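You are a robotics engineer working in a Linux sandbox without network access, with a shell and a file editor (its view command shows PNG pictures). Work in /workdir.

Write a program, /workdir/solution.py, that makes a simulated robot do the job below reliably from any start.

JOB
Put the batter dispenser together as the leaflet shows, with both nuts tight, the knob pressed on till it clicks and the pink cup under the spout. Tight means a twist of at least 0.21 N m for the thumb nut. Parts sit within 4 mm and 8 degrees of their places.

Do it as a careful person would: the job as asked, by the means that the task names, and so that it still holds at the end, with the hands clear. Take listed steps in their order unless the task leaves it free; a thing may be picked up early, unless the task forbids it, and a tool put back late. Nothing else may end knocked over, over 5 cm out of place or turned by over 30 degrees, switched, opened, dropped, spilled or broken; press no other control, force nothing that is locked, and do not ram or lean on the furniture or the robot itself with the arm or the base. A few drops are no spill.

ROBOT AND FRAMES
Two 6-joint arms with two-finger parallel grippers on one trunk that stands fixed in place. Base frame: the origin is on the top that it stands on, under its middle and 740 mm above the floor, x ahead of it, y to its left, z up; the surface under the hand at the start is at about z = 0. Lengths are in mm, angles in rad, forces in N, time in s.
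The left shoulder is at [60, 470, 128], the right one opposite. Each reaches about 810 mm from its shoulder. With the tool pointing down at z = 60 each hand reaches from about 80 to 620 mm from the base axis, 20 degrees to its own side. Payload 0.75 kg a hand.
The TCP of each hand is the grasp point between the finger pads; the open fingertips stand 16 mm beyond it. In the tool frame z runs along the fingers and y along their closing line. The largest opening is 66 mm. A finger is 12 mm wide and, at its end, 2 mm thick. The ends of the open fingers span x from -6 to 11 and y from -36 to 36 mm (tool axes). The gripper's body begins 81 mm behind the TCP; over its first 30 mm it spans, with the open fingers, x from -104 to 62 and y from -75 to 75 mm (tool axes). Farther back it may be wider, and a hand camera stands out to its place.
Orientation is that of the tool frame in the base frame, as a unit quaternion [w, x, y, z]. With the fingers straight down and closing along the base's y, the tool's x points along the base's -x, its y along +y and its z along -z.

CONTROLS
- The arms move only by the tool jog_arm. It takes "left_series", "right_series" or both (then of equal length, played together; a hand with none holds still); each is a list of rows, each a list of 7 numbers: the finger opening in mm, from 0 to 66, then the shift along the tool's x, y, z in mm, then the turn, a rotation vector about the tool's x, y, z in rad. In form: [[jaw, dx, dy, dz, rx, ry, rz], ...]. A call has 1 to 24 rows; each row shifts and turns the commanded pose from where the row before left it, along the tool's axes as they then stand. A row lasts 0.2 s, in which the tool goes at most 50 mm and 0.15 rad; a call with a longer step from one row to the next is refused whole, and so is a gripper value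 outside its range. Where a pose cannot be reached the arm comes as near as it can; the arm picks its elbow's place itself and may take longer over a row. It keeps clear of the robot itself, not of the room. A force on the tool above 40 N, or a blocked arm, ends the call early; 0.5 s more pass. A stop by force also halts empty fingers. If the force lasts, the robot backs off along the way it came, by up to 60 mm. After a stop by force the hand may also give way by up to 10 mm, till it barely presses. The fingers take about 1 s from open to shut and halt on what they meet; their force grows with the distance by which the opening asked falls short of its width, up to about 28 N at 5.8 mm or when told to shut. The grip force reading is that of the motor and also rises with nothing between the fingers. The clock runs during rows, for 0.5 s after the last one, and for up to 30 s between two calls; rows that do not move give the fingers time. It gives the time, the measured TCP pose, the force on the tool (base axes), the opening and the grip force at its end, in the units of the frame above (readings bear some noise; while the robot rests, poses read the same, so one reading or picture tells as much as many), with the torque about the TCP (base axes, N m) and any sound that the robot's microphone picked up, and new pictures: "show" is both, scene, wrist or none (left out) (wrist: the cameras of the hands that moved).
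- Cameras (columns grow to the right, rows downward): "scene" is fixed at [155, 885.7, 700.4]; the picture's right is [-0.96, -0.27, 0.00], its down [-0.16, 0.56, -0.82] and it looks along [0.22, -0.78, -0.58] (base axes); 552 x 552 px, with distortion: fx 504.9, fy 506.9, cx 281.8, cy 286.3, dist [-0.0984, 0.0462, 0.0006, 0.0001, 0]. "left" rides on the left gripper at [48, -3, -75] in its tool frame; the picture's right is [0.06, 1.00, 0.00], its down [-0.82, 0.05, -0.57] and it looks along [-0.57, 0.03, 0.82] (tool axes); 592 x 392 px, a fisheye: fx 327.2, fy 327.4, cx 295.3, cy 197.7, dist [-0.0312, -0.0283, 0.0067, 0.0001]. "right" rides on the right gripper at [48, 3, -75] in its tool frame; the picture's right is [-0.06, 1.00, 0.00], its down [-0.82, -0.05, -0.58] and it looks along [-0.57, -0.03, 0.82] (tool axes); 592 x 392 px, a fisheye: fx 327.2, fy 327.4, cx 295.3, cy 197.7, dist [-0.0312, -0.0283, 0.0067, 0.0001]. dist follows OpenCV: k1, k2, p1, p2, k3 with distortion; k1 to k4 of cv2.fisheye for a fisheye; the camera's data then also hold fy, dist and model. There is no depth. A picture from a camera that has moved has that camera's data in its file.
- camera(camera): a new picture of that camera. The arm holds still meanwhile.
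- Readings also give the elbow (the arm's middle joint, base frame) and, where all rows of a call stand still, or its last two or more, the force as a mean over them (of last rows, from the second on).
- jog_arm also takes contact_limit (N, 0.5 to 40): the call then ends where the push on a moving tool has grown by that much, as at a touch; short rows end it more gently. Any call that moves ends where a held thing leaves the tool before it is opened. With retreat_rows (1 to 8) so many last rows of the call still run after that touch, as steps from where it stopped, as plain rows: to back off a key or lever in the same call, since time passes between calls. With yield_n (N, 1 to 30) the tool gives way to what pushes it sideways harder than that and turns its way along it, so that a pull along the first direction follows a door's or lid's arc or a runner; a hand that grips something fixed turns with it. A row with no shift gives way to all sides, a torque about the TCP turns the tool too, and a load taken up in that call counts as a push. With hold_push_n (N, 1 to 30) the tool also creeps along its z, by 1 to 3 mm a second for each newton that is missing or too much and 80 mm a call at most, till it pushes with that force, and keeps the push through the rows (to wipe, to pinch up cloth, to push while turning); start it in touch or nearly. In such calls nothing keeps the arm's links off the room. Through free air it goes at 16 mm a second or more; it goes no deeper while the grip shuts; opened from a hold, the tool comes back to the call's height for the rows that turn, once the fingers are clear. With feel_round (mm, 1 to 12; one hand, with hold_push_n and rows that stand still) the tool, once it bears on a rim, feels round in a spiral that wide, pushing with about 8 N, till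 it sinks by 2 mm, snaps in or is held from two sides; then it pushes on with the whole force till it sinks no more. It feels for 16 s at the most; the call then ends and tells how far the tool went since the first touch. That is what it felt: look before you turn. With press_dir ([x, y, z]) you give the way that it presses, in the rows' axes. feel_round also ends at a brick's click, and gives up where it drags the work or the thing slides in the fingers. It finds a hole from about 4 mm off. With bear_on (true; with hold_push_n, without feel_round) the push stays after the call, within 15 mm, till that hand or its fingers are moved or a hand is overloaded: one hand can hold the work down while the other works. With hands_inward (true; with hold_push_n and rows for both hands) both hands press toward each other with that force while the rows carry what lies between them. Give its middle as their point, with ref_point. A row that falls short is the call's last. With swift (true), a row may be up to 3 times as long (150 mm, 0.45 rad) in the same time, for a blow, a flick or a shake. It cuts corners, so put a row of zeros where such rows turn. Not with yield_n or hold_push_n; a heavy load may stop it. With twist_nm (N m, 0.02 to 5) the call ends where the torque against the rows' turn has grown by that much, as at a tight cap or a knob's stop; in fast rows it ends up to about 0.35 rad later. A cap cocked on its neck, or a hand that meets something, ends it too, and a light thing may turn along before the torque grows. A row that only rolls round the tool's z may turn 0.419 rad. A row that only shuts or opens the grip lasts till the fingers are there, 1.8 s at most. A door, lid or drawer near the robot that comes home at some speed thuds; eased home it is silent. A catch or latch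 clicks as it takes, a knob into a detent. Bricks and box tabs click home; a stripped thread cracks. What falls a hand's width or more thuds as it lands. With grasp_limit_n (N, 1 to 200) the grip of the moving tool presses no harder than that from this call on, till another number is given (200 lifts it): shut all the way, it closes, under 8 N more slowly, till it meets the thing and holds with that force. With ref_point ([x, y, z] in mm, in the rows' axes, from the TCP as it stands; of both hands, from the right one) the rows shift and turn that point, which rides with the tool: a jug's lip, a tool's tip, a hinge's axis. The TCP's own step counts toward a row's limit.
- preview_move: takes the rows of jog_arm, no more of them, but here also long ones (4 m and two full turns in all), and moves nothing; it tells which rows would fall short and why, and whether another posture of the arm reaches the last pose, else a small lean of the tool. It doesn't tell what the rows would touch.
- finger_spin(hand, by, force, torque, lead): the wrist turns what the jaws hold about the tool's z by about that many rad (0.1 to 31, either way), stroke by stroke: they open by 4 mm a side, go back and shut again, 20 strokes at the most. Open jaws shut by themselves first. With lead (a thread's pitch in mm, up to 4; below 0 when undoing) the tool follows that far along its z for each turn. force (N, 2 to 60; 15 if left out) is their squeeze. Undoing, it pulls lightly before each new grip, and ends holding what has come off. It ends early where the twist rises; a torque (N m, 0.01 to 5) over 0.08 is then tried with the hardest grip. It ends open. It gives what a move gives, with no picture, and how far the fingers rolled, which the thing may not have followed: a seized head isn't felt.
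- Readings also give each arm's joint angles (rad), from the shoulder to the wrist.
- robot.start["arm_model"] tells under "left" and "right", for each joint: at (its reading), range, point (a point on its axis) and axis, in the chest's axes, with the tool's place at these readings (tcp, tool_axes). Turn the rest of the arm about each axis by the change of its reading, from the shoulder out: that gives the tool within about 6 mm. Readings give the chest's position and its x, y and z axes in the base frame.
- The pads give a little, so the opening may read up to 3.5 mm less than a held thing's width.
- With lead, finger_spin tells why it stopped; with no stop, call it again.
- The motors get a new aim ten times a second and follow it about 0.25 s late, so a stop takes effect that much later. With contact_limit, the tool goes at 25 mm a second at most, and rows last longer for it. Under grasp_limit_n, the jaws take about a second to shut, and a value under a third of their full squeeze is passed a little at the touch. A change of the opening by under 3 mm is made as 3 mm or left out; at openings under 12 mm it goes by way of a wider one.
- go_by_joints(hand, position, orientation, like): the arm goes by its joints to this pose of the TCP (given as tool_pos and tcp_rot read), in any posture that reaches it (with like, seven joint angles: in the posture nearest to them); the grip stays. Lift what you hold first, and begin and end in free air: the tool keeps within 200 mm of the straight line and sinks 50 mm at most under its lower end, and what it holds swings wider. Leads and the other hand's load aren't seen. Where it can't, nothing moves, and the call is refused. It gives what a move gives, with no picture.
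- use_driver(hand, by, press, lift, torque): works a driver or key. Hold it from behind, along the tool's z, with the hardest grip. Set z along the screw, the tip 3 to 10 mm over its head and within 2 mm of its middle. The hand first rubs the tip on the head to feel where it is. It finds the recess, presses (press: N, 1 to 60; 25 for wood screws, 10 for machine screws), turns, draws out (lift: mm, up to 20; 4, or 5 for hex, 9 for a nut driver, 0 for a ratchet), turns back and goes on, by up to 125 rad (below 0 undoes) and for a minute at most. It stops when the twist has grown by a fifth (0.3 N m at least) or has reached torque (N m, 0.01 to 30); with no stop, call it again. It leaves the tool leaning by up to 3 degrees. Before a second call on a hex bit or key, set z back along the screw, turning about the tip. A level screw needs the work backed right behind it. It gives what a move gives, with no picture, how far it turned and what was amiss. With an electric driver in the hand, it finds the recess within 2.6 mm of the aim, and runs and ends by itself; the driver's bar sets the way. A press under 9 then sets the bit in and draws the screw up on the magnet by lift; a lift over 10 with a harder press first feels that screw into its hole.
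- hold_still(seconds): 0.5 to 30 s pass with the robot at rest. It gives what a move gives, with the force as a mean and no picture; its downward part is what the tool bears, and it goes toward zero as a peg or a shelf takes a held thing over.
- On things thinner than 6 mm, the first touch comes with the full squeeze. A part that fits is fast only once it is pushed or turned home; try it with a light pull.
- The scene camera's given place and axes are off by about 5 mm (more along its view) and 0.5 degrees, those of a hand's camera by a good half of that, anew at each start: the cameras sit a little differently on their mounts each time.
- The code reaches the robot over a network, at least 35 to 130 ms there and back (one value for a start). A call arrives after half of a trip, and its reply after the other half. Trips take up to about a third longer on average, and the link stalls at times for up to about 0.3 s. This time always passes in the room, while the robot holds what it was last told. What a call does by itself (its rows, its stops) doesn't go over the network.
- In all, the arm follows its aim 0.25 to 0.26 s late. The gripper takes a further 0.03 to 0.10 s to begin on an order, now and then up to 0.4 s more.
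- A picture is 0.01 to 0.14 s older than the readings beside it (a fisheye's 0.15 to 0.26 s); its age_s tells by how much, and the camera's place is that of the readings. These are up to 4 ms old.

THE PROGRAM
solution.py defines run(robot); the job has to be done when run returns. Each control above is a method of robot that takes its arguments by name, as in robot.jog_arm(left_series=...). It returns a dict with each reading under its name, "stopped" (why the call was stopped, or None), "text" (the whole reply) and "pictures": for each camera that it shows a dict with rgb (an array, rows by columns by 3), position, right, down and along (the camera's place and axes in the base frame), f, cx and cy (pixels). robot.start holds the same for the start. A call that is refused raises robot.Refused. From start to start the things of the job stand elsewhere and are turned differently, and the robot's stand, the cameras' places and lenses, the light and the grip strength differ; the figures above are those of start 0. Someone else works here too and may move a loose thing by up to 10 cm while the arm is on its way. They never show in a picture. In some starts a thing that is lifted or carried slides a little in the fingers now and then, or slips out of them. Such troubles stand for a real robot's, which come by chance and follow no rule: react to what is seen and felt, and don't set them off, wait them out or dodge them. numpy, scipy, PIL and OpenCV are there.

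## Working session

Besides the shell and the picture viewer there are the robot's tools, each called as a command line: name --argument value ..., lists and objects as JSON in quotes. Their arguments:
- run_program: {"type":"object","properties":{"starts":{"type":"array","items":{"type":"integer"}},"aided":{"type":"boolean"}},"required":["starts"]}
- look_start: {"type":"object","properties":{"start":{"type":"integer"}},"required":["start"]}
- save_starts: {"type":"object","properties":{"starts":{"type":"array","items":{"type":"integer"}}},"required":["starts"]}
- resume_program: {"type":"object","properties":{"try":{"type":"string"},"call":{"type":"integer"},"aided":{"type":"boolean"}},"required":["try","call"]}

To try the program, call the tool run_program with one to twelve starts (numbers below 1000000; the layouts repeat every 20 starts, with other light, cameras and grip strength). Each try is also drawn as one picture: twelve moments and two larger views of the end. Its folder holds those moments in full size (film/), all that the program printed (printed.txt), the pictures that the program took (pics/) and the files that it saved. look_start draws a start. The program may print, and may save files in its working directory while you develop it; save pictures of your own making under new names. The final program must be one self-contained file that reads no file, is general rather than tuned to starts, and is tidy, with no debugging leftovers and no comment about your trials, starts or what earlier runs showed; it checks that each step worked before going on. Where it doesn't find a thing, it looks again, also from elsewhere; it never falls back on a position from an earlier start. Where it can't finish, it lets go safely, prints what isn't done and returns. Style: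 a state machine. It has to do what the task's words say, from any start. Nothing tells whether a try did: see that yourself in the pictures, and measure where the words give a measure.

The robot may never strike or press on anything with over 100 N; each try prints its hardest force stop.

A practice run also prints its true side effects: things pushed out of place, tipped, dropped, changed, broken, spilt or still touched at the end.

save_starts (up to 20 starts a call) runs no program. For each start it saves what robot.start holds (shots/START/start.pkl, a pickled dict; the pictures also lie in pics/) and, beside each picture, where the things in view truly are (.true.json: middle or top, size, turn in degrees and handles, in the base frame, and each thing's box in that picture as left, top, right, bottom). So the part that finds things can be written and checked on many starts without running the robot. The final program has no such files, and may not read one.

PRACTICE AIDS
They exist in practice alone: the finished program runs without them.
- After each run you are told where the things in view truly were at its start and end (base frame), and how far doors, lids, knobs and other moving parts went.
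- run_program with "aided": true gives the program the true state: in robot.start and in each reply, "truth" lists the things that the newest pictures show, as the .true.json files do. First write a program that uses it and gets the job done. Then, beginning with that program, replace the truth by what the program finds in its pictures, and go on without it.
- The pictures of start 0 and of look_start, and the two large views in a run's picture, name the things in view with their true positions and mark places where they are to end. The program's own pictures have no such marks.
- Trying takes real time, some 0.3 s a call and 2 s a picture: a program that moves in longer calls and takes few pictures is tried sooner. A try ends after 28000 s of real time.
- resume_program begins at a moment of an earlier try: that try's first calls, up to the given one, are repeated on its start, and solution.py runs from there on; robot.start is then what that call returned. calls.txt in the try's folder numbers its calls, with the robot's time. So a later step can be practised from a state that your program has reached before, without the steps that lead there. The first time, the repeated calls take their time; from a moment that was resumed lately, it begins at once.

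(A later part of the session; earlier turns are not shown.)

View /workdir/view/a.png

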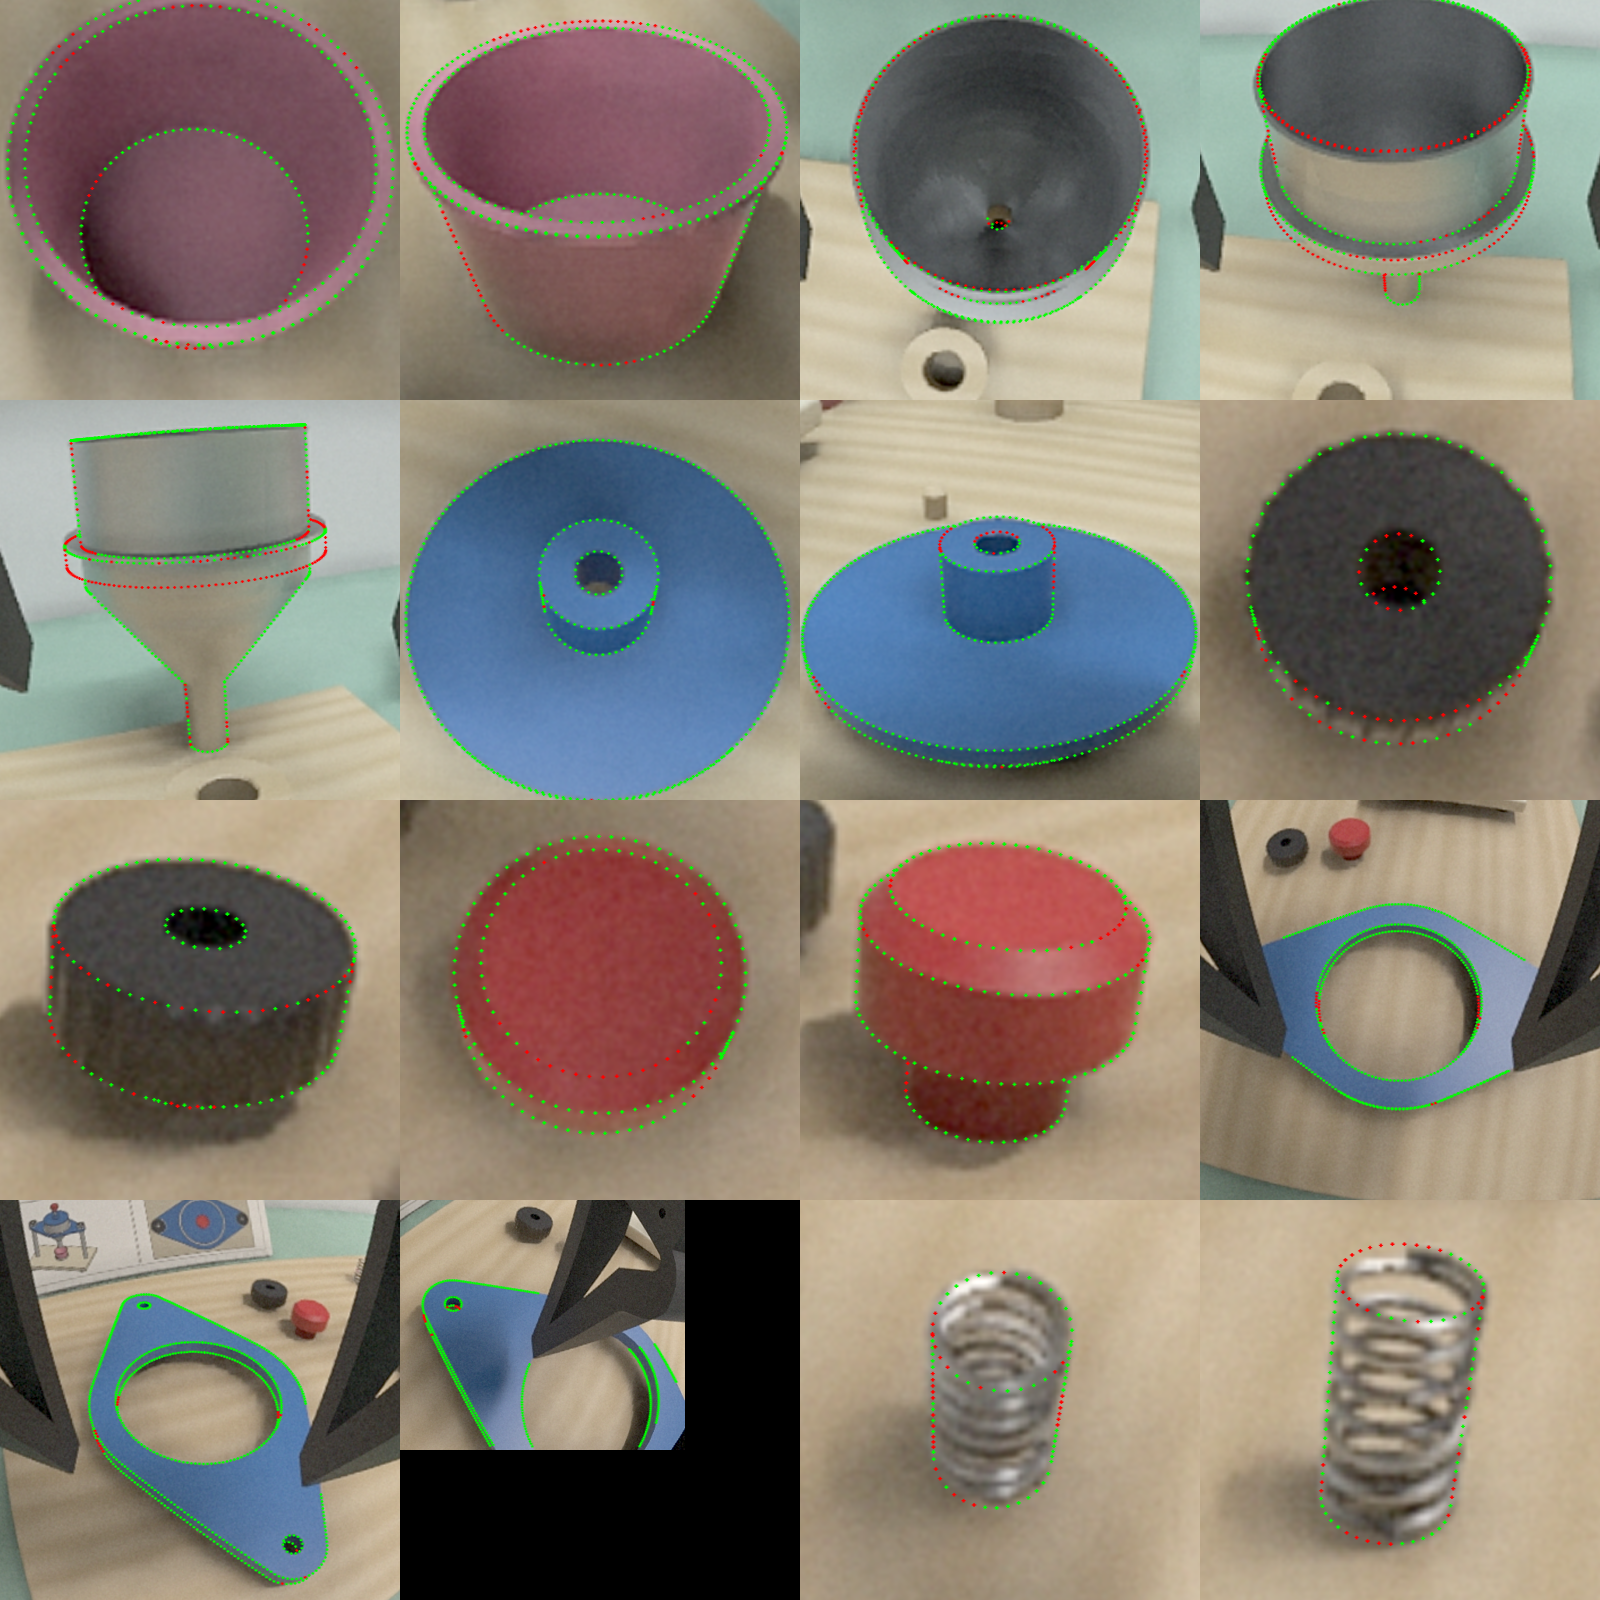

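```bash
cd /workdir; ls; ls src dev runs; wc -l src/*.py dev/*.py
```

```text
dev
pics
runs
shots
solution.py
src
start0
view
dev:
__pycache__
build.sh
core.py
dimfit.py
dims.py
dims2.py
kin.py
lib0.py
montage.py
off.py
poses004.pk
t1.py
t2.py
t3.py
t4.py
vis.py

runs:
002_start0
003_start14
004_start14
004_start34
004_start54
005_start14
006_start14

src:
10_geometry.py
20_shapes.py
30_parts.py
40_arm.py
50_view.py
60_world.py
  107 src/10_geometry.py
  180 src/20_shapes.py
   10 src/30_parts.py
   88 src/40_arm.py
  117 src/50_view.py
  167 src/60_world.py
  669 dev/core.py
   32 dev/dimfit.py
    8 dev/dims.py
   50 dev/dims2.py
   35 dev/kin.py
   66 dev/lib0.py
   13 dev/montage.py
   20 dev/off.py
   10 dev/t1.py
   15 dev/t2.py
   47 dev/t3.py
   22 dev/t4.py
  164 dev/vis.py
 1820 total
```

```bash
cd /workdir; cat src/10_geometry.py src/20_shapes.py src/30_parts.py
```

```text
"""Puts the batter dispenser together: cup, yoke, nuts, funnel, rod, spring, lid, knob.

All parts are found and followed by fitting their outlines to the pictures. The same
fit calibrates both arms, so poses below are true poses: 4 x 4 matrices, in mm.
"""
import itertools

import cv2
import numpy as np
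from scipy.spatial import ConvexHull
from scipy.spatial.transform import Rotation

X, Y, Z = np.eye(3)
DEG = np.pi / 180


# ------------------------------------------------------------------------- geometry

def norm(v):
    return np.linalg.norm(v, axis=-1)


def unit(v):
    v = np.asarray(v, float)
    return v / (norm(v)[..., None] + 1e-12)


def skew(v):
    return np.array([[0, -v[2], v[1]], [v[2], 0, -v[0]], [-v[1], v[0], 0]])


def turn(vector):
    angle = norm(vector)
    k = skew(unit(vector))
    return np.eye(3) + np.sin(angle) * k + (1 - np.cos(angle)) * k @ k


def turn_of(rotation):
    return Rotation.from_matrix(rotation).as_rotvec()


def angle_between(a, b):
    return np.arctan2(norm(np.cross(a, b)), np.dot(a, b))


def swing(a, b):
    """The shortest rotation that takes direction a to direction b."""
    axis = np.cross(a, b)
    if norm(axis) < 1e-9:
        axis = np.cross(a, [0.3, 0.8, 0.52])
    return turn(unit(axis) * angle_between(a, b))


def pose(position=(0, 0, 0), rotation=np.eye(3)):
    out = np.eye(4)
    out[:3, :3], out[:3, 3] = rotation, position
    return out


def inverse(p):
    return pose(-p[:3, 3] @ p[:3, :3], p[:3, :3].T)


def place(p, points):
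    """Points of the frame p, in its parent frame."""
    return np.asarray(points, float) @ p[:3, :3].T + p[:3, 3]


def local(p, points):
    """Points of the parent frame, in the frame p."""
    return (np.asarray(points, float) - p[:3, 3]) @ p[:3, :3]


def shifted(p, by):
    return pose(p[:3, 3] + by, p[:3, :3])


def turned(p, rotation, about):
    return pose(about + rotation @ (p[:3, 3] - about), rotation @ p[:3, :3])


def nudged(p, step):
    """The pose after a shift and a turn, both given in its own axes."""
    return p @ pose(step[:3], turn(step[3:]))


def twists(p):
    """Maps a small nudge of the pose p to a motion about the origin of its parent frame."""
    out = np.zeros((6, 6))
    out[:3, :3] = out[3:, 3:] = p[:3, :3]
    out[:3, 3:] = skew(p[:3, 3]) @ p[:3, :3]
    return out


def blend(a, b, share):
    return nudged(a, share * np.r_[local(a, b[:3, 3]), turn_of(a[:3, :3].T @ b[:3, :3])])


def facing(yaw, pitch=0.0):
    """Tool axes: fingers down, then raised by pitch toward the heading yaw."""
    return turn(Z * yaw) @ turn(-Y * pitch) @ np.diag([-1.0, 1.0, -1.0])


def wrap(angle):
    return (angle + np.pi) % (2 * np.pi) - np.pi


# --------------------------------------------------------------------------- shapes
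# A solid gives its outline as seen from an eye (points and tangents), tells which
# points it hides from that eye, and gives points on its skin for collision checks.

def arc(centre, radius, step, start=0.0, end=2 * np.pi):
    count = max(int(radius * (end - start) / step), int(1 + 1.5 * (end - start)))
    angle = start + (np.arange(count) + 0.5) * (end - start) / count
    out = np.c_[np.cos(angle), np.sin(angle), 0 * angle]
    return np.array(centre) + radius * out, np.c_[-out[:, 1], out[:, 0], 0 * angle], out


def line(a, b, step):
    a, b = np.array(a, float), np.array(b, float)
    count = int(norm(b - a) / step + 0.7)
    share = (np.arange(count) + 0.5) / max(count, 1)
    return a + share[:, None] * (b - a), np.tile(unit(b - a), (count, 1))


def joined(pieces):
    pieces = [(np.zeros((0, 3)), np.zeros((0, 3)))] + [piece[:2] for piece in pieces]
    return tuple(np.vstack(column) for column in zip(*pieces))


class Lathe:
    """Solid of revolution; the profile (radius, height) has the material on its left."""

    def __init__(self, profile, at=(0, 0, 0), soft=(), opaque=True):
        self.profile, self.at = np.array(profile, float), np.array(at, float)
        self.soft, self.opaque = soft, opaque
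        along = unit(np.diff(self.profile, axis=0))
        self.normals = np.c_[along[:, 1], -along[:, 0]]

    def outline(self, eye, step):
        eye, pieces = eye - self.at, []
        for i, (radius, height) in enumerate(self.profile[:-1]):
            before, after = self.normals[i - 1], self.normals[i]
            if radius > 0:
                points, tangents, out = arc((0, 0, height), radius, step)
                sight = unit(eye - points)
                a, b = [(sight * out).sum(1) * n[0] + sight[:, 2] * n[1] for n in (before, after)]
                convex = before[0] * after[1] > before[1] * after[0]
                crease = (np.minimum(a, b) > 0.05) & (before @ after < 0.8) & (i not in self.soft)
                keep = crease | (convex & (np.minimum(a, b) <= 0.05) & (np.maximum(a, b) > 0))
                pieces.append((points[keep], tangents[keep]))
            if after[0] > 0.05:
                cosine = (radius - after[1] / after[0] * (eye[2] - height)) / (norm(eye[:2]) + 1e-9)
                for side in (-1, 1) if abs(cosine) < 1 else ():
                    angle = np.arctan2(eye[1], eye[0]) + side * np.arccos(cosine)
                    ends = [(r * np.cos(angle), r * np.sin(angle), h) for r, h in self.profile[i:i + 2]]
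                    pieces.append(line(*ends, step))
        points, tangents = joined(pieces)
        return points + self.at, tangents

    def hides(self, points, eye):
        hit = np.zeros(len(points), bool)
        if not self.opaque:
            return hit
        way, far, points = unit(eye - points), norm(eye - points)[:, None], points - self.at
        first, span = self.profile[:-1] - 0.08 * self.normals, np.diff(self.profile, axis=0)
        nr, nz = self.normals.T
        k, m = (first * self.normals).sum(1) - nz * points[:, 2:], -nz * way[:, 2:]
        a = nr ** 2 * (way[:, :2] ** 2).sum(1)[:, None] - m * m + 1e-12
        b = nr ** 2 * (points[:, :2] * way[:, :2]).sum(1)[:, None] - k * m
        c = nr ** 2 * (points[:, :2] ** 2).sum(1)[:, None] - k * k
        for sign in (-1, 1):
            t = (-b + sign * np.sqrt(np.maximum(b * b - a * c, 0))) / a
            r = np.hypot(points[:, :1] + t * way[:, :1], points[:, 1:2] + t * way[:, 1:2]) - first[:, 0]
            h = points[:, 2:] + t * way[:, 2:] - first[:, 1]
            share = (r * span[:, 0] + h * span[:, 1]) / (span ** 2).sum(1)
            hit |= ((t > 0.4) & (t < far) & (share >= 0) & (share <= 1) & (abs(r * nr + h * nz) < 0.05)).any(1)
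        return hit

    def skin(self, step):
        rings = [a + (b - a) * share for a, b in zip(self.profile, self.profile[1:])
                 for share in np.arange(0, 1, 1 / np.ceil(norm(b - a) / step))]
        return np.vstack([arc((0, 0, height), radius, step)[0] for radius, height in rings]) + self.at


class Slab:
    """Box with rounded edges."""

    def __init__(self, half, at, radius=0.1):
        self.half, self.at, self.radius = np.array(half, float), np.array(at, float), radius

    def outline(self, eye, step):
        pieces, core = [], self.half - self.radius
        for i, signs in itertools.product(range(3), ([0, 1, 1], [0, -1, 1], [0, 1, -1], [0, -1, -1])):
            axis, signs = np.eye(3)[i], np.roll(signs, i)
            middle = self.at + core * signs
            sight = (eye - middle) * (1 - axis)
            for side in (-1, 1):
                out = unit(unit(sight) * self.radius / norm(sight) + side * np.cross(axis, unit(sight)))
                if (out * signs >= 0).all():
                    edge = middle + self.radius * out
                    pieces.append(line(edge - axis * core[i], edge + axis * core[i], 1.5 * step))
        return joined(pieces)

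    def hides(self, points, eye):
        way, half = eye - points + 1e-9, self.half - 0.35 * self.radius - 0.1
        a, b = (self.at - half - points) / way, (self.at + half - points) / way
        return np.maximum(np.minimum(a, b).max(1), 0) < np.minimum(np.maximum(a, b).min(1), 1)

    def skin(self, step):
        axes = [np.linspace(-h, h, int(2 * h / step) + 2) for h in self.half]
        grid = np.stack(np.meshgrid(*axes), -1).reshape(-1, 3)
        return grid[(abs(grid) > self.half - 1e-6).any(1)] + self.at


class Lozenge:
    """Flat plate stretched round a big circle and two small ones, each with a hole."""

    def __init__(self, big, small, span, hole, eyelet, thickness):
        self.big, self.small, self.span, self.hole, self.eyelet = big, small, span, hole, eyelet
        self.thickness, self.flank = thickness, np.arccos((big - small) / span)

    def rims(self, step):
        a, pieces = self.flank, []
        out = np.array([np.cos(a), np.sin(a), 0])
        for side in (-1, 1):
            for mirror in ([side, 1, 1], [side, -1, 1]):
                points, tangents = line(self.big * out * mirror, (self.small * out + self.span * X) * mirror, step)
                pieces.append((points, tangents, np.tile(out * mirror, (len(points), 1))))
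            half = np.pi * (side < 0)
            pieces.append(arc((side * self.span, 0, 0), self.small, step, half - a, half + a))
            pieces.append(arc((0, 0, 0), self.big, step, half + a, half + np.pi - a))
        for x, radius in ((0, self.hole), (self.span, self.eyelet), (-self.span, self.eyelet)):
            points, tangents, out = arc((x, 0, 0), radius, step)
            pieces.append((points, tangents, -out))
        return [np.vstack(column) for column in zip(*pieces)]

    def outline(self, eye, step):
        points, tangents, out = self.rims(step)
        wall = ((eye - points) * out).sum(1) > 0
        faces = ((self.thickness, wall | (eye[2] > self.thickness)), (0, wall | (eye[2] < 0)))
        return joined([(points[keep] + height * Z, tangents[keep]) for height, keep in faces])

    def covers(self, x, y):
        x, y = abs(x), abs(y)
        share = np.clip((x - y / np.tan(self.flank)) / self.span, 0, 1)
        within = np.hypot(x - share * self.span, y) < self.big + (self.small - self.big) * share - 0.2
        return within & (np.hypot(x, y) > self.hole + 0.2) & (np.hypot(x - self.span, y) > self.eyelet + 0.2)

    def hides(self, points, eye):
        way = eye - points + 1e-9
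        t = (np.linspace(0.05, self.thickness - 0.05, 3) - points[:, 2:]) / way[:, 2:]
        return (self.covers(points[:, :1] + t * way[:, :1], points[:, 1:2] + t * way[:, 1:2]) & (t > 0) & (t < 1)).any(1)

    def skin(self, step):
        grid = Slab((self.span + self.small, self.big, 0.1), (0, 0, 0)).skin(2 * step)
        flat = np.vstack([self.rims(step)[0], grid[self.covers(grid[:, 0], grid[:, 1]) & (grid[:, 2] > 0)]])
        return np.vstack([flat, flat + self.thickness * Z])


class Hull:
    """Convex solid round some corners."""

    def __init__(self, corners):
        hull = ConvexHull(np.array(corners, float))
        self.corners = hull.points[hull.vertices]
        self.planes = np.unique(hull.equations.round(4), axis=0)
        self.middle = (self.corners.min(0) + self.corners.max(0)) / 2
        self.reach = norm(self.corners - self.middle).max()

    @classmethod
    def box(cls, xs, ys, zs):
        return cls(list(itertools.product(xs, ys, zs)))

    def gap(self, points):
        return (points @ self.planes[:, :3].T + self.planes[:, 3]).max(-1)

    def hides(self, points, eye, margin=0.0):
        a = points @ self.planes[:, :3].T + self.planes[:, 3] - margin
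        b = self.planes[:, :3] @ eye + self.planes[:, 3] - margin
        t = a / (a - b + 1e-9)
        return np.where(a > b, t, 0).max(1).clip(0) < np.where(a > b, 1, t).min(1).clip(None, 1)

    def skin(self, step):
        return np.vstack([self.corners] + [line(a, b, step)[0] for a, b in itertools.combinations(self.corners, 2)])


def finger_hulls(opening):
    out=[]
    for s in(-1,1):
        h=opening/2
        out.append(Hull([(x,s*(h+y),z) for x,y,z in [(-2,0,16),(8,0,16),(-2,2,16),(8,2,16),(30,4,-52),(-30,4,-52),(30,24,-52),(-30,24,-52),(24,4,-80),(-24,4,-80),(24,24,-80),(-24,24,-80)]]))
    return out
def arm_hides(frames,opening,points,eye): return np.zeros(len(points),bool)
def stand_solids():
    post=[(0,25),(7.9,25),(7.9,160),(3.85,160),(3.85,179.5),(3,181),(0,181)]
    return [Slab((115,65,7.5),(0,0,17.5),2),Lathe(post,(95,0,0),soft=(4,)),Lathe(post,(-95,0,0),soft=(4,)),Lathe([(21.6,25),(24.7,25),(24.7,32.5),(21.6,32.5),(21.6,25)])]
```

```bash
cd /workdir; cat src/40_arm.py src/50_view.py src/60_world.py
```

```text
# ----------------------------------------------------------------------------- arms

UPPER_ARM, FOREARM, TOOL = np.array([59.55, 0, 300.0]), 300.0, 200.0
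JOINT_RANGE = np.array([[-3.05, 3.05], [-1.81, 1.22], [0.04, 3.10], [-3.05, 3.05], [-1.83, 2.19], [-3.05, 3.05]])


class Arm:
    """Kinematics of one arm, with the corrections learnt for its joints, base and camera."""

    SPREAD = np.r_[[0.012, 0.012, 0.015, 0.03, 0.025, 0.025], [3.0] * 3, [0.008] * 3, [3.0] * 3, [0.006] * 3]

    def __init__(self, side):
        self.side = side
        self.nominal_base = self.base = pose((60, 470 * side, 128.1))
        along, right = unit([-0.5748, 0.0351 * side, 0.8175]), unit([0.0604 * side, 0.9982, 0])
        down = unit(np.cross(along, right))
        self.nominal_mount = self.mount = pose((47.9, -2.8 * side, -75.3), np.c_[np.cross(down, along), down, along])
        self.offsets = np.zeros(6)

    def absorb(self, step):
        self.offsets = self.offsets + step[:6]
        self.base, self.mount = nudged(self.base, step[6:12]), nudged(self.mount, step[12:])

    def links(self, joints, true=True):
        """Frames at the six joints and at the TCP, for one posture or a stack of them."""
        joints = np.asarray(joints, float) + (self.offsets if true else 0)
        frame, frames = self.base if true else self.nominal_base, []
        steps = (0 * Z, 0 * Z, UPPER_ARM, FOREARM * Z, 0 * Z, 0 * Z)
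        for i, step in enumerate(steps):
            roll = i in (0, 3, 5)
            angle = joints[..., i] * (-self.side if roll else 1)
            a, b = (0, 1) if roll else (2, 0)
            link = np.tile(pose(step), angle.shape + (1, 1))
            link[..., a, a] = link[..., b, b] = np.cos(angle)
            link[..., b, a], link[..., a, b] = np.sin(angle), -np.sin(angle)
            frame = frame @ link
            frames.append(frame)
        return frames + [frame @ pose(TOOL * Z)]

    def tool(self, joints, true=True):
        return self.links(joints, true)[6]

    def jacobian(self, joints, true=True):
        """Motion of the tool about the origin for each joint."""
        frames = self.links(joints, true)
        axes = [-self.side * frames[i][:3, 2] if i in (0, 3, 5) else frames[i][:3, 1] for i in range(6)]
        return np.array([np.r_[np.cross(frame[:3, 3], axis), axis] for frame, axis in zip(frames, axes)]).T

    def sensitivity(self, joints, camera):
        """Motion of the tool, or of its camera, for each correction."""
        lens = twists(self.tool(joints) @ self.mount) if camera else np.zeros((6, 6))
        return np.hstack([self.jacobian(joints), twists(self.base), lens])

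    def postures(self, tool, true=True, margin=0.03):
        """The postures, elbow up, that put the tool there."""
        tool = inverse(self.base if true else self.nominal_base) @ tool
        wrist = tool[:3, 3] - TOOL * tool[:3, 2]
        upper, crank = norm(UPPER_ARM), np.arctan2(UPPER_ARM[0], UPPER_ARM[2])
        cosine = (wrist @ wrist - upper ** 2 - FOREARM ** 2) / (2 * upper * FOREARM)
        if abs(cosine) > 1:
            return []
        heading, bend = np.arctan2(wrist[1], wrist[0]), np.arccos(cosine)
        lean = np.arctan2(norm(wrist[:2]), wrist[2]) - np.arctan2(FOREARM * np.sin(bend), upper + FOREARM * cosine)
        rest = (turn(Z * heading) @ turn(Y * (lean + bend))).T @ tool[:3, :3]
        roll, spin = np.arctan2(rest[1, 2], rest[0, 2]), np.arctan2(rest[2, 1], -rest[2, 0])
        pitch, sense, out = np.arccos(np.clip(rest[2, 2], -1, 1)), -self.side, []
        for flip in (0, 1):
            joints = np.array([sense * heading, lean - crank, bend + crank, sense * roll + flip * np.pi,
                               pitch * (1 - 2 * flip), sense * spin + flip * np.pi])
            joints = wrap(joints - (self.offsets if true else 0))
            if (joints > JOINT_RANGE[:, 0] + margin).all() and (joints < JOINT_RANGE[:, 1] - margin).all():
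                out.append(joints)
        return out

    def posture_near(self, tool, like, true=True, margin=0.03):
        return min(self.postures(tool, true, margin), key=lambda joints: abs(joints - like).sum(), default=None)

    def read_posture(self, angles, position, rotation, spread):
        """Merges the joint readings with a reading of the tool's pose, good to spread (mm, rad)."""
        tool = self.tool(angles, False)
        slope = self.jacobian(angles, False)
        slope[:3] -= skew(tool[:3, 3]) @ slope[3:]
        weight = 1 / np.repeat(spread, 3)
        miss = np.r_[position - tool[:3, 3], turn_of(rotation @ tool[:3, :3].T)] * weight
        slope = slope * weight[:, None]
        return angles + np.linalg.solve(slope.T @ slope + np.eye(6) / 0.0005 ** 2, slope.T @ miss)


# ------------------------------------------------------------------------- pictures

def sample(image, pixels):
    flat = np.asarray(pixels, np.float32).reshape(-1, 2)
    padded = np.vstack([flat, np.zeros((256 - len(flat) % 256, 2), np.float32)]).reshape(-1, 256, 2)
    out = cv2.remap(image, padded, None, cv2.INTER_LINEAR, borderMode=cv2.BORDER_REPLICATE)
    return out.reshape(padded.size // 2, -1)[:len(flat)].reshape(pixels.shape[:-1] + image.shape[2:])


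def camera_pose(picture):
    u, _, v = np.linalg.svd(np.c_[picture["right"], picture["down"], picture["along"]])
    return pose(picture["position"], u @ v)


class Mount:
    """The place of a fixed camera, or a small shake of a single picture."""

    def __init__(self, at):
        self.pose = at

    def absorb(self, step):
        self.pose = nudged(self.pose, step)


class View:
    """One picture, with the postures and openings of the arms when it was taken."""

    def __init__(self, picture, owner, joints, openings):
        self.owner, self.joints, self.openings = owner, joints, openings
        self.rgb, self.shake = np.asarray(picture["rgb"]), Mount(np.eye(4))
        self.focal, self.centre = np.array([picture["f"], picture["fy"]]), np.array([picture["cx"], picture["cy"]])
        self.distortion, self.fisheye = np.array(picture["dist"], float), picture["model"] == "fisheye"
        self.image = cv2.GaussianBlur(16 * np.sqrt(self.rgb.astype(np.float32) + 8), (0, 0), 0.7)
        self.free = np.zeros(self.rgb.shape[:2], np.float32)
        self.free[3:-3, 3:-3] = 1
        self.cache = {}
        self.locate()
        if self.fisheye:
            self.mask_fingers()

    def locate(self):
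        if self.fisheye:
            self.pose = self.owner.tool(self.joints[self.owner]) @ self.owner.mount @ self.shake.pose
        else:
            self.pose = self.owner.pose @ self.shake.pose
        self.eye = self.pose[:3, 3]

    def mask_fingers(self):
        rows, columns = np.indices(self.free.shape)
        hidden = (np.hypot(columns - self.centre[0], rows - self.centre[1]) > 0.95 * self.focal[0]).astype(np.uint8)
        for hull in finger_hulls(self.openings[self.owner]):
            points = local(self.owner.mount, hull.skin(4))
            points = points[points[:, 2] > 0.3 * norm(points)]
            if len(points) > 2:
                cv2.fillConvexPoly(hidden, cv2.convexHull(self.pixels(points).round().astype(np.int32)), 1)
        self.free *= 1 - cv2.dilate(hidden, np.ones((7, 7), np.uint8))

    def pixels(self, points):
        k = self.distortion
        if self.fisheye:
            radius = norm(points[..., :2]) + 1e-9
            angle = np.minimum(np.arctan2(radius, points[..., 2]), 1.5)
            s = angle * angle
            gain = angle * (1 + s * (k[0] + s * (k[1] + s * (k[2] + s * k[3])))) / radius
            return points[..., :2] * gain[..., None] * self.focal + self.centre
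        flat = points[..., :2] / np.maximum(points[..., 2:], 1e-3)
        s = np.minimum((flat * flat).sum(-1, keepdims=True), 2)
        lean = 2 * (flat @ k[[3, 2]])[..., None]
        return (flat * (1 + s * (k[0] + s * (k[1] + s * k[4])) + lean) + s * k[[3, 2]]) * self.focal + self.centre

    def project(self, points):
        return self.pixels(local(self.pose, points))

    def rays(self, pixels):
        lens = np.array([[self.focal[0], 0, self.centre[0]], [0, self.focal[1], self.centre[1]], [0, 0, 1]])
        undistort = cv2.fisheye.undistortPoints if self.fisheye else cv2.undistortPoints
        flat = undistort(np.asarray(pixels, float).reshape(-1, 1, 2), lens, self.distortion).reshape(-1, 2)
        return unit(np.c_[flat, np.ones(len(flat))]) @ self.pose[:3, :3].T

    def normals(self, points, tangents):
        pixels = self.project(points)
        along = unit(self.project(points + 0.1 * tangents) - pixels)
        return pixels, np.stack([along[..., 1], -along[..., 0]], -1)

    def slopes(self, points, normals):
        """Pixels along the normals for each motion of the points about the origin."""
        moved = self.project(points[:, None] + 0.01 * np.eye(3)) - self.project(points)[:, None]
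        gain = (moved * normals[:, None]).sum(2) / 0.01
        return np.c_[gain, np.cross(points, gain)]

    def edges(self, pixels, normals, reach):
        """Distance along each normal to the likeliest edge, and that edge's strength."""
        span = int(np.ceil(2 * reach)) + 2
        steps = np.arange(-span, span + 0.1, 0.5)
        across = pixels[:, None] + steps[:, None] * normals[:, None]
        along = (normals[:, ::-1] * [-1, 1])[:, None]
        profile = sum(sample(self.image, across + k * along) for k in (-1, 0, 1)) / 3
        strength, steps = norm(profile[:, 2:] - profile[:, :-2]), steps[2:-2]
        a, b, c = strength[:, :-2], strength[:, 1:-1], strength[:, 2:]
        merit = np.where((b > a) & (b >= c), b / (b + 10) * np.exp(-0.5 * (steps / reach) ** 2), 0)
        best = (np.arange(len(pixels)), merit.argmax(1))
        a, b, c = a[best], b[best], c[best]
        return steps[best[1]] + 0.25 * (a - c) / np.minimum(a - 2 * b + c, -1e-6), np.where(merit[best] > 0, b, 0)

    def agreement(self, pixels, normals, blur):
        """How well the picture's edges near the pixels lie across the normals, -1 to 1."""
        if blur not in self.cache:
            gx, gy = [cv2.Sobel(self.image, cv2.CV_32F, i, 1 - i, scale=1 / 8) for i in (1, 0)]
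            tensor = np.dstack([(gx * gx - gy * gy).sum(2), 2 * (gx * gy).sum(2), (gx * gx + gy * gy).sum(2)])
            tensor = cv2.GaussianBlur(tensor, (0, 0), 0.7)
            grain = tensor[..., :2] / (tensor[..., 2:] + 25) * self.free[..., None]
            self.cache[blur] = cv2.GaussianBlur(grain, (0, 0), blur)
        grain = sample(self.cache[blur], pixels)
        nx, ny = normals[..., 0], normals[..., 1]
        return grain[..., 0] * (nx * nx - ny * ny) + grain[..., 1] * 2 * nx * ny


# ------------------------------------------------------------------------ the world

class Part:
    """A rigid thing. Its frame is given in the world, or in the tool of the arm that holds it."""

    def __init__(self, name, solids):
        self.name, self.solids = name, solids
        self.skin = np.vstack([solid.skin(5) for solid in solids])
        self.middle = (self.skin.min(0) + self.skin.max(0)) / 2
        self.reach = norm(self.skin - self.middle).max()
        self.frame, self.holder = None, None

    def absorb(self, step):
        self.frame = nudged(self.frame @ pose(self.middle), step) @ pose(-self.middle)

    def pose_at(self, joints):
        return self.frame if self.holder is None else self.holder.tool(joints[self.holder]) @ self.frame

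    def hides(self, at, points, eye):
        points, eye = local(at, points), local(at, eye)
        way = unit(points - eye)
        near = norm(np.cross(way, self.middle - eye)) < self.reach
        hidden = np.zeros(len(points), bool)
        if near.any():
            hidden[near] = np.any([solid.hides(points[near], eye) for solid in self.solids], 0)
        return hidden

    def outline(self, at, view, spacing=3.0):
        """Points and tangents of the outline that the part does not hide itself."""
        eye = local(at, view.eye)
        step = spacing * max(norm(eye - self.middle), 60) / view.focal[0]
        points, tangents = joined([solid.outline(eye, step) for solid in self.solids])
        points, tangents = place(at, points), tangents @ at[:3, :3].T
        shown = ~self.hides(at, points, view.eye)
        return points[shown], tangents[shown]


class World:
    """Kalman filter over the arms' corrections, the scene camera and the parts' poses."""

    def __init__(self):
        self.slots, self.covariance, self.parts = {}, np.zeros((0, 0)), []

    def enter(self, item, spread):
        """Gives an item of the state a fresh uncertainty, a vector of spreads or a covariance."""
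        size = len(self.covariance)
        if item not in self.slots:
            self.slots[item] = np.arange(size, size + len(spread))
            self.covariance = np.pad(self.covariance, (0, len(spread)))
        self.covariance[self.slots[item]] = self.covariance[:, self.slots[item]] = 0
        self.loosen(item, spread)

    def loosen(self, item, spread):
        spread = np.asarray(spread, float)
        self.covariance[np.ix_(self.slots[item], self.slots[item])] += np.diag(spread ** 2) if spread.ndim == 1 else spread

    def put(self, part, frame, spread, holder=None):
        """Sets a part's frame; spread is along and about the axes of that frame's parent."""
        part.frame, part.holder = frame, holder
        axes = np.kron(np.eye(2), frame[:3, :3].T)
        self.enter(part, axes @ np.diag(np.square(spread)) @ axes.T)
        if part not in self.parts:
            self.parts.append(part)

    def lose(self, part):
        part.frame = part.holder = None
        if part in self.parts:
            self.parts.remove(part)

    def visible(self, view, part, at=None, spacing=3.0):
        """Points, pixels and normals of the part's outline, as far as nothing hides it."""
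        points, tangents = part.outline(part.pose_at(view.joints) if at is None else at, view, spacing)
        pixels, normals = view.normals(points, tangents)
        shown = self.in_sight(view, points, pixels, part)
        return points[shown], pixels[shown], normals[shown]

    def in_sight(self, view, points, pixels, but=None):
        shown = sample(view.free, pixels) > 0.99
        for other in self.parts:
            if other is not but and shown.any():
                shown[shown] = ~other.hides(other.pose_at(view.joints), points[shown], view.eye)
        for arm, joints in view.joints.items():
            if arm is not view.owner and shown.any():
                shown[shown] = ~arm_hides(arm.links(joints), view.openings[arm], points[shown], view.eye)
        return shown

    def motions(self, view, part):
        """Motion of the part against the camera, for each number of the state."""
        out = np.zeros((6, len(self.covariance)))
        out[:, self.slots[part]] = twists(part.pose_at(view.joints) @ pose(part.middle))
        if part.holder is not None:
            out[:, self.slots[part.holder]] = part.holder.sensitivity(view.joints[part.holder], False)
        if view.fisheye:
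            out[:, self.slots[view.owner]] -= view.owner.sensitivity(view.joints[view.owner], True)
        else:
            out[:, self.slots[view.owner]] -= twists(view.owner.pose)
        return out

    def support(self, views, part, at=None):
        """The share of the part's visible outline that lies on edges, and its number of points."""
        found = []
        for view in views:
            _, pixels, normals = self.visible(view, part, at)
            if len(pixels):
                miss, strength = view.edges(pixels, normals, 1.0)
                found.extend((abs(miss) < 0.9) & (strength > 3))
        return np.mean(found) if found else 0.0, len(found)

    def fit(self, views, parts, reaches=(3, 2, 1.5, 1, 1), search=0):
        """Updates the state from the edges that the parts show in the views."""
        items = [item for item in self.slots if not isinstance(item, Part) or item.frame is not None]
        size = len(self.covariance)
        prior = np.linalg.inv(self.covariance)
        shake_prior = np.diag(np.repeat([0.15, 0.0005], 3) ** -2.0)
        total, shakes = np.zeros(size), [np.zeros(6) for _ in views]
        for view in views:
            view.shake.pose = np.eye(4)
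            view.locate()
        for i, reach in enumerate(([3] if search else []) + list(reaches)):
            terms = [self.edge_terms(view, parts, reach, search if i == 0 else 0) for view in views]
            step, shake_steps = np.zeros(size), [np.zeros(6) for _ in views]
            for _ in range(3):
                information, pull, backs = prior.copy(), -prior @ total, []
                for rows, shake, shake_step in zip(terms, shakes, shake_steps):
                    both, push = np.zeros((size + 6, size + 6)), np.zeros(size + 6)
                    for slopes, motion, miss, weight in rows:
                        rest = miss - slopes @ (motion @ np.r_[step, shake_step])
                        weight = weight / (1 + (rest / (0.6 * reach)) ** 2) ** 2 if i or not search else weight
                        both += motion.T @ (slopes.T @ (slopes * weight[:, None])) @ motion
                        push += motion.T @ (slopes.T @ (weight * miss))
                    ease = np.linalg.inv(both[size:, size:] + shake_prior)
                    link, own = both[:size, size:], push[size:] - shake_prior @ shake
                    information += both[:size, :size] - link @ ease @ link.T
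                    pull += push[:size] - link @ ease @ own
                    backs.append((ease, link, own))
                step = np.linalg.solve(information, pull)
                shake_steps = [ease @ (own - link.T @ step) for ease, link, own in backs]
            total += step
            for item in items:
                item.absorb(step[self.slots[item]])
            for view, shake, shake_step in zip(views, shakes, shake_steps):
                shake += shake_step
                view.shake.absorb(shake_step)
                view.locate()
        covariance = np.linalg.inv(information)
        self.covariance = (covariance + covariance.T) / 2

    def edge_terms(self, view, parts, reach, search):
        rows = []
        for part in parts:
            points, pixels, normals = self.visible(view, part)
            if len(points) < 8:
                continue
            if search:
                steps = np.arange(-search, search + 1, 2)
                shifts = np.stack(np.meshgrid(steps, steps), -1).reshape(-1, 1, 2)
                merit = view.agreement(pixels + shifts, normals, 1.5).mean(1)
                miss = normals @ shifts[merit.argmax(), 0]
                weight = np.full(len(miss), 0.1 * max(merit.max() - 0.15, 0))
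            else:
                miss, strength = view.edges(pixels, normals, reach)
                weight = strength / (strength + 8) / reach ** 2
            motion = np.c_[self.motions(view, part), -twists(view.pose)]
            rows.append((view.slopes(points, normals), motion, miss, weight))
        return rows
```

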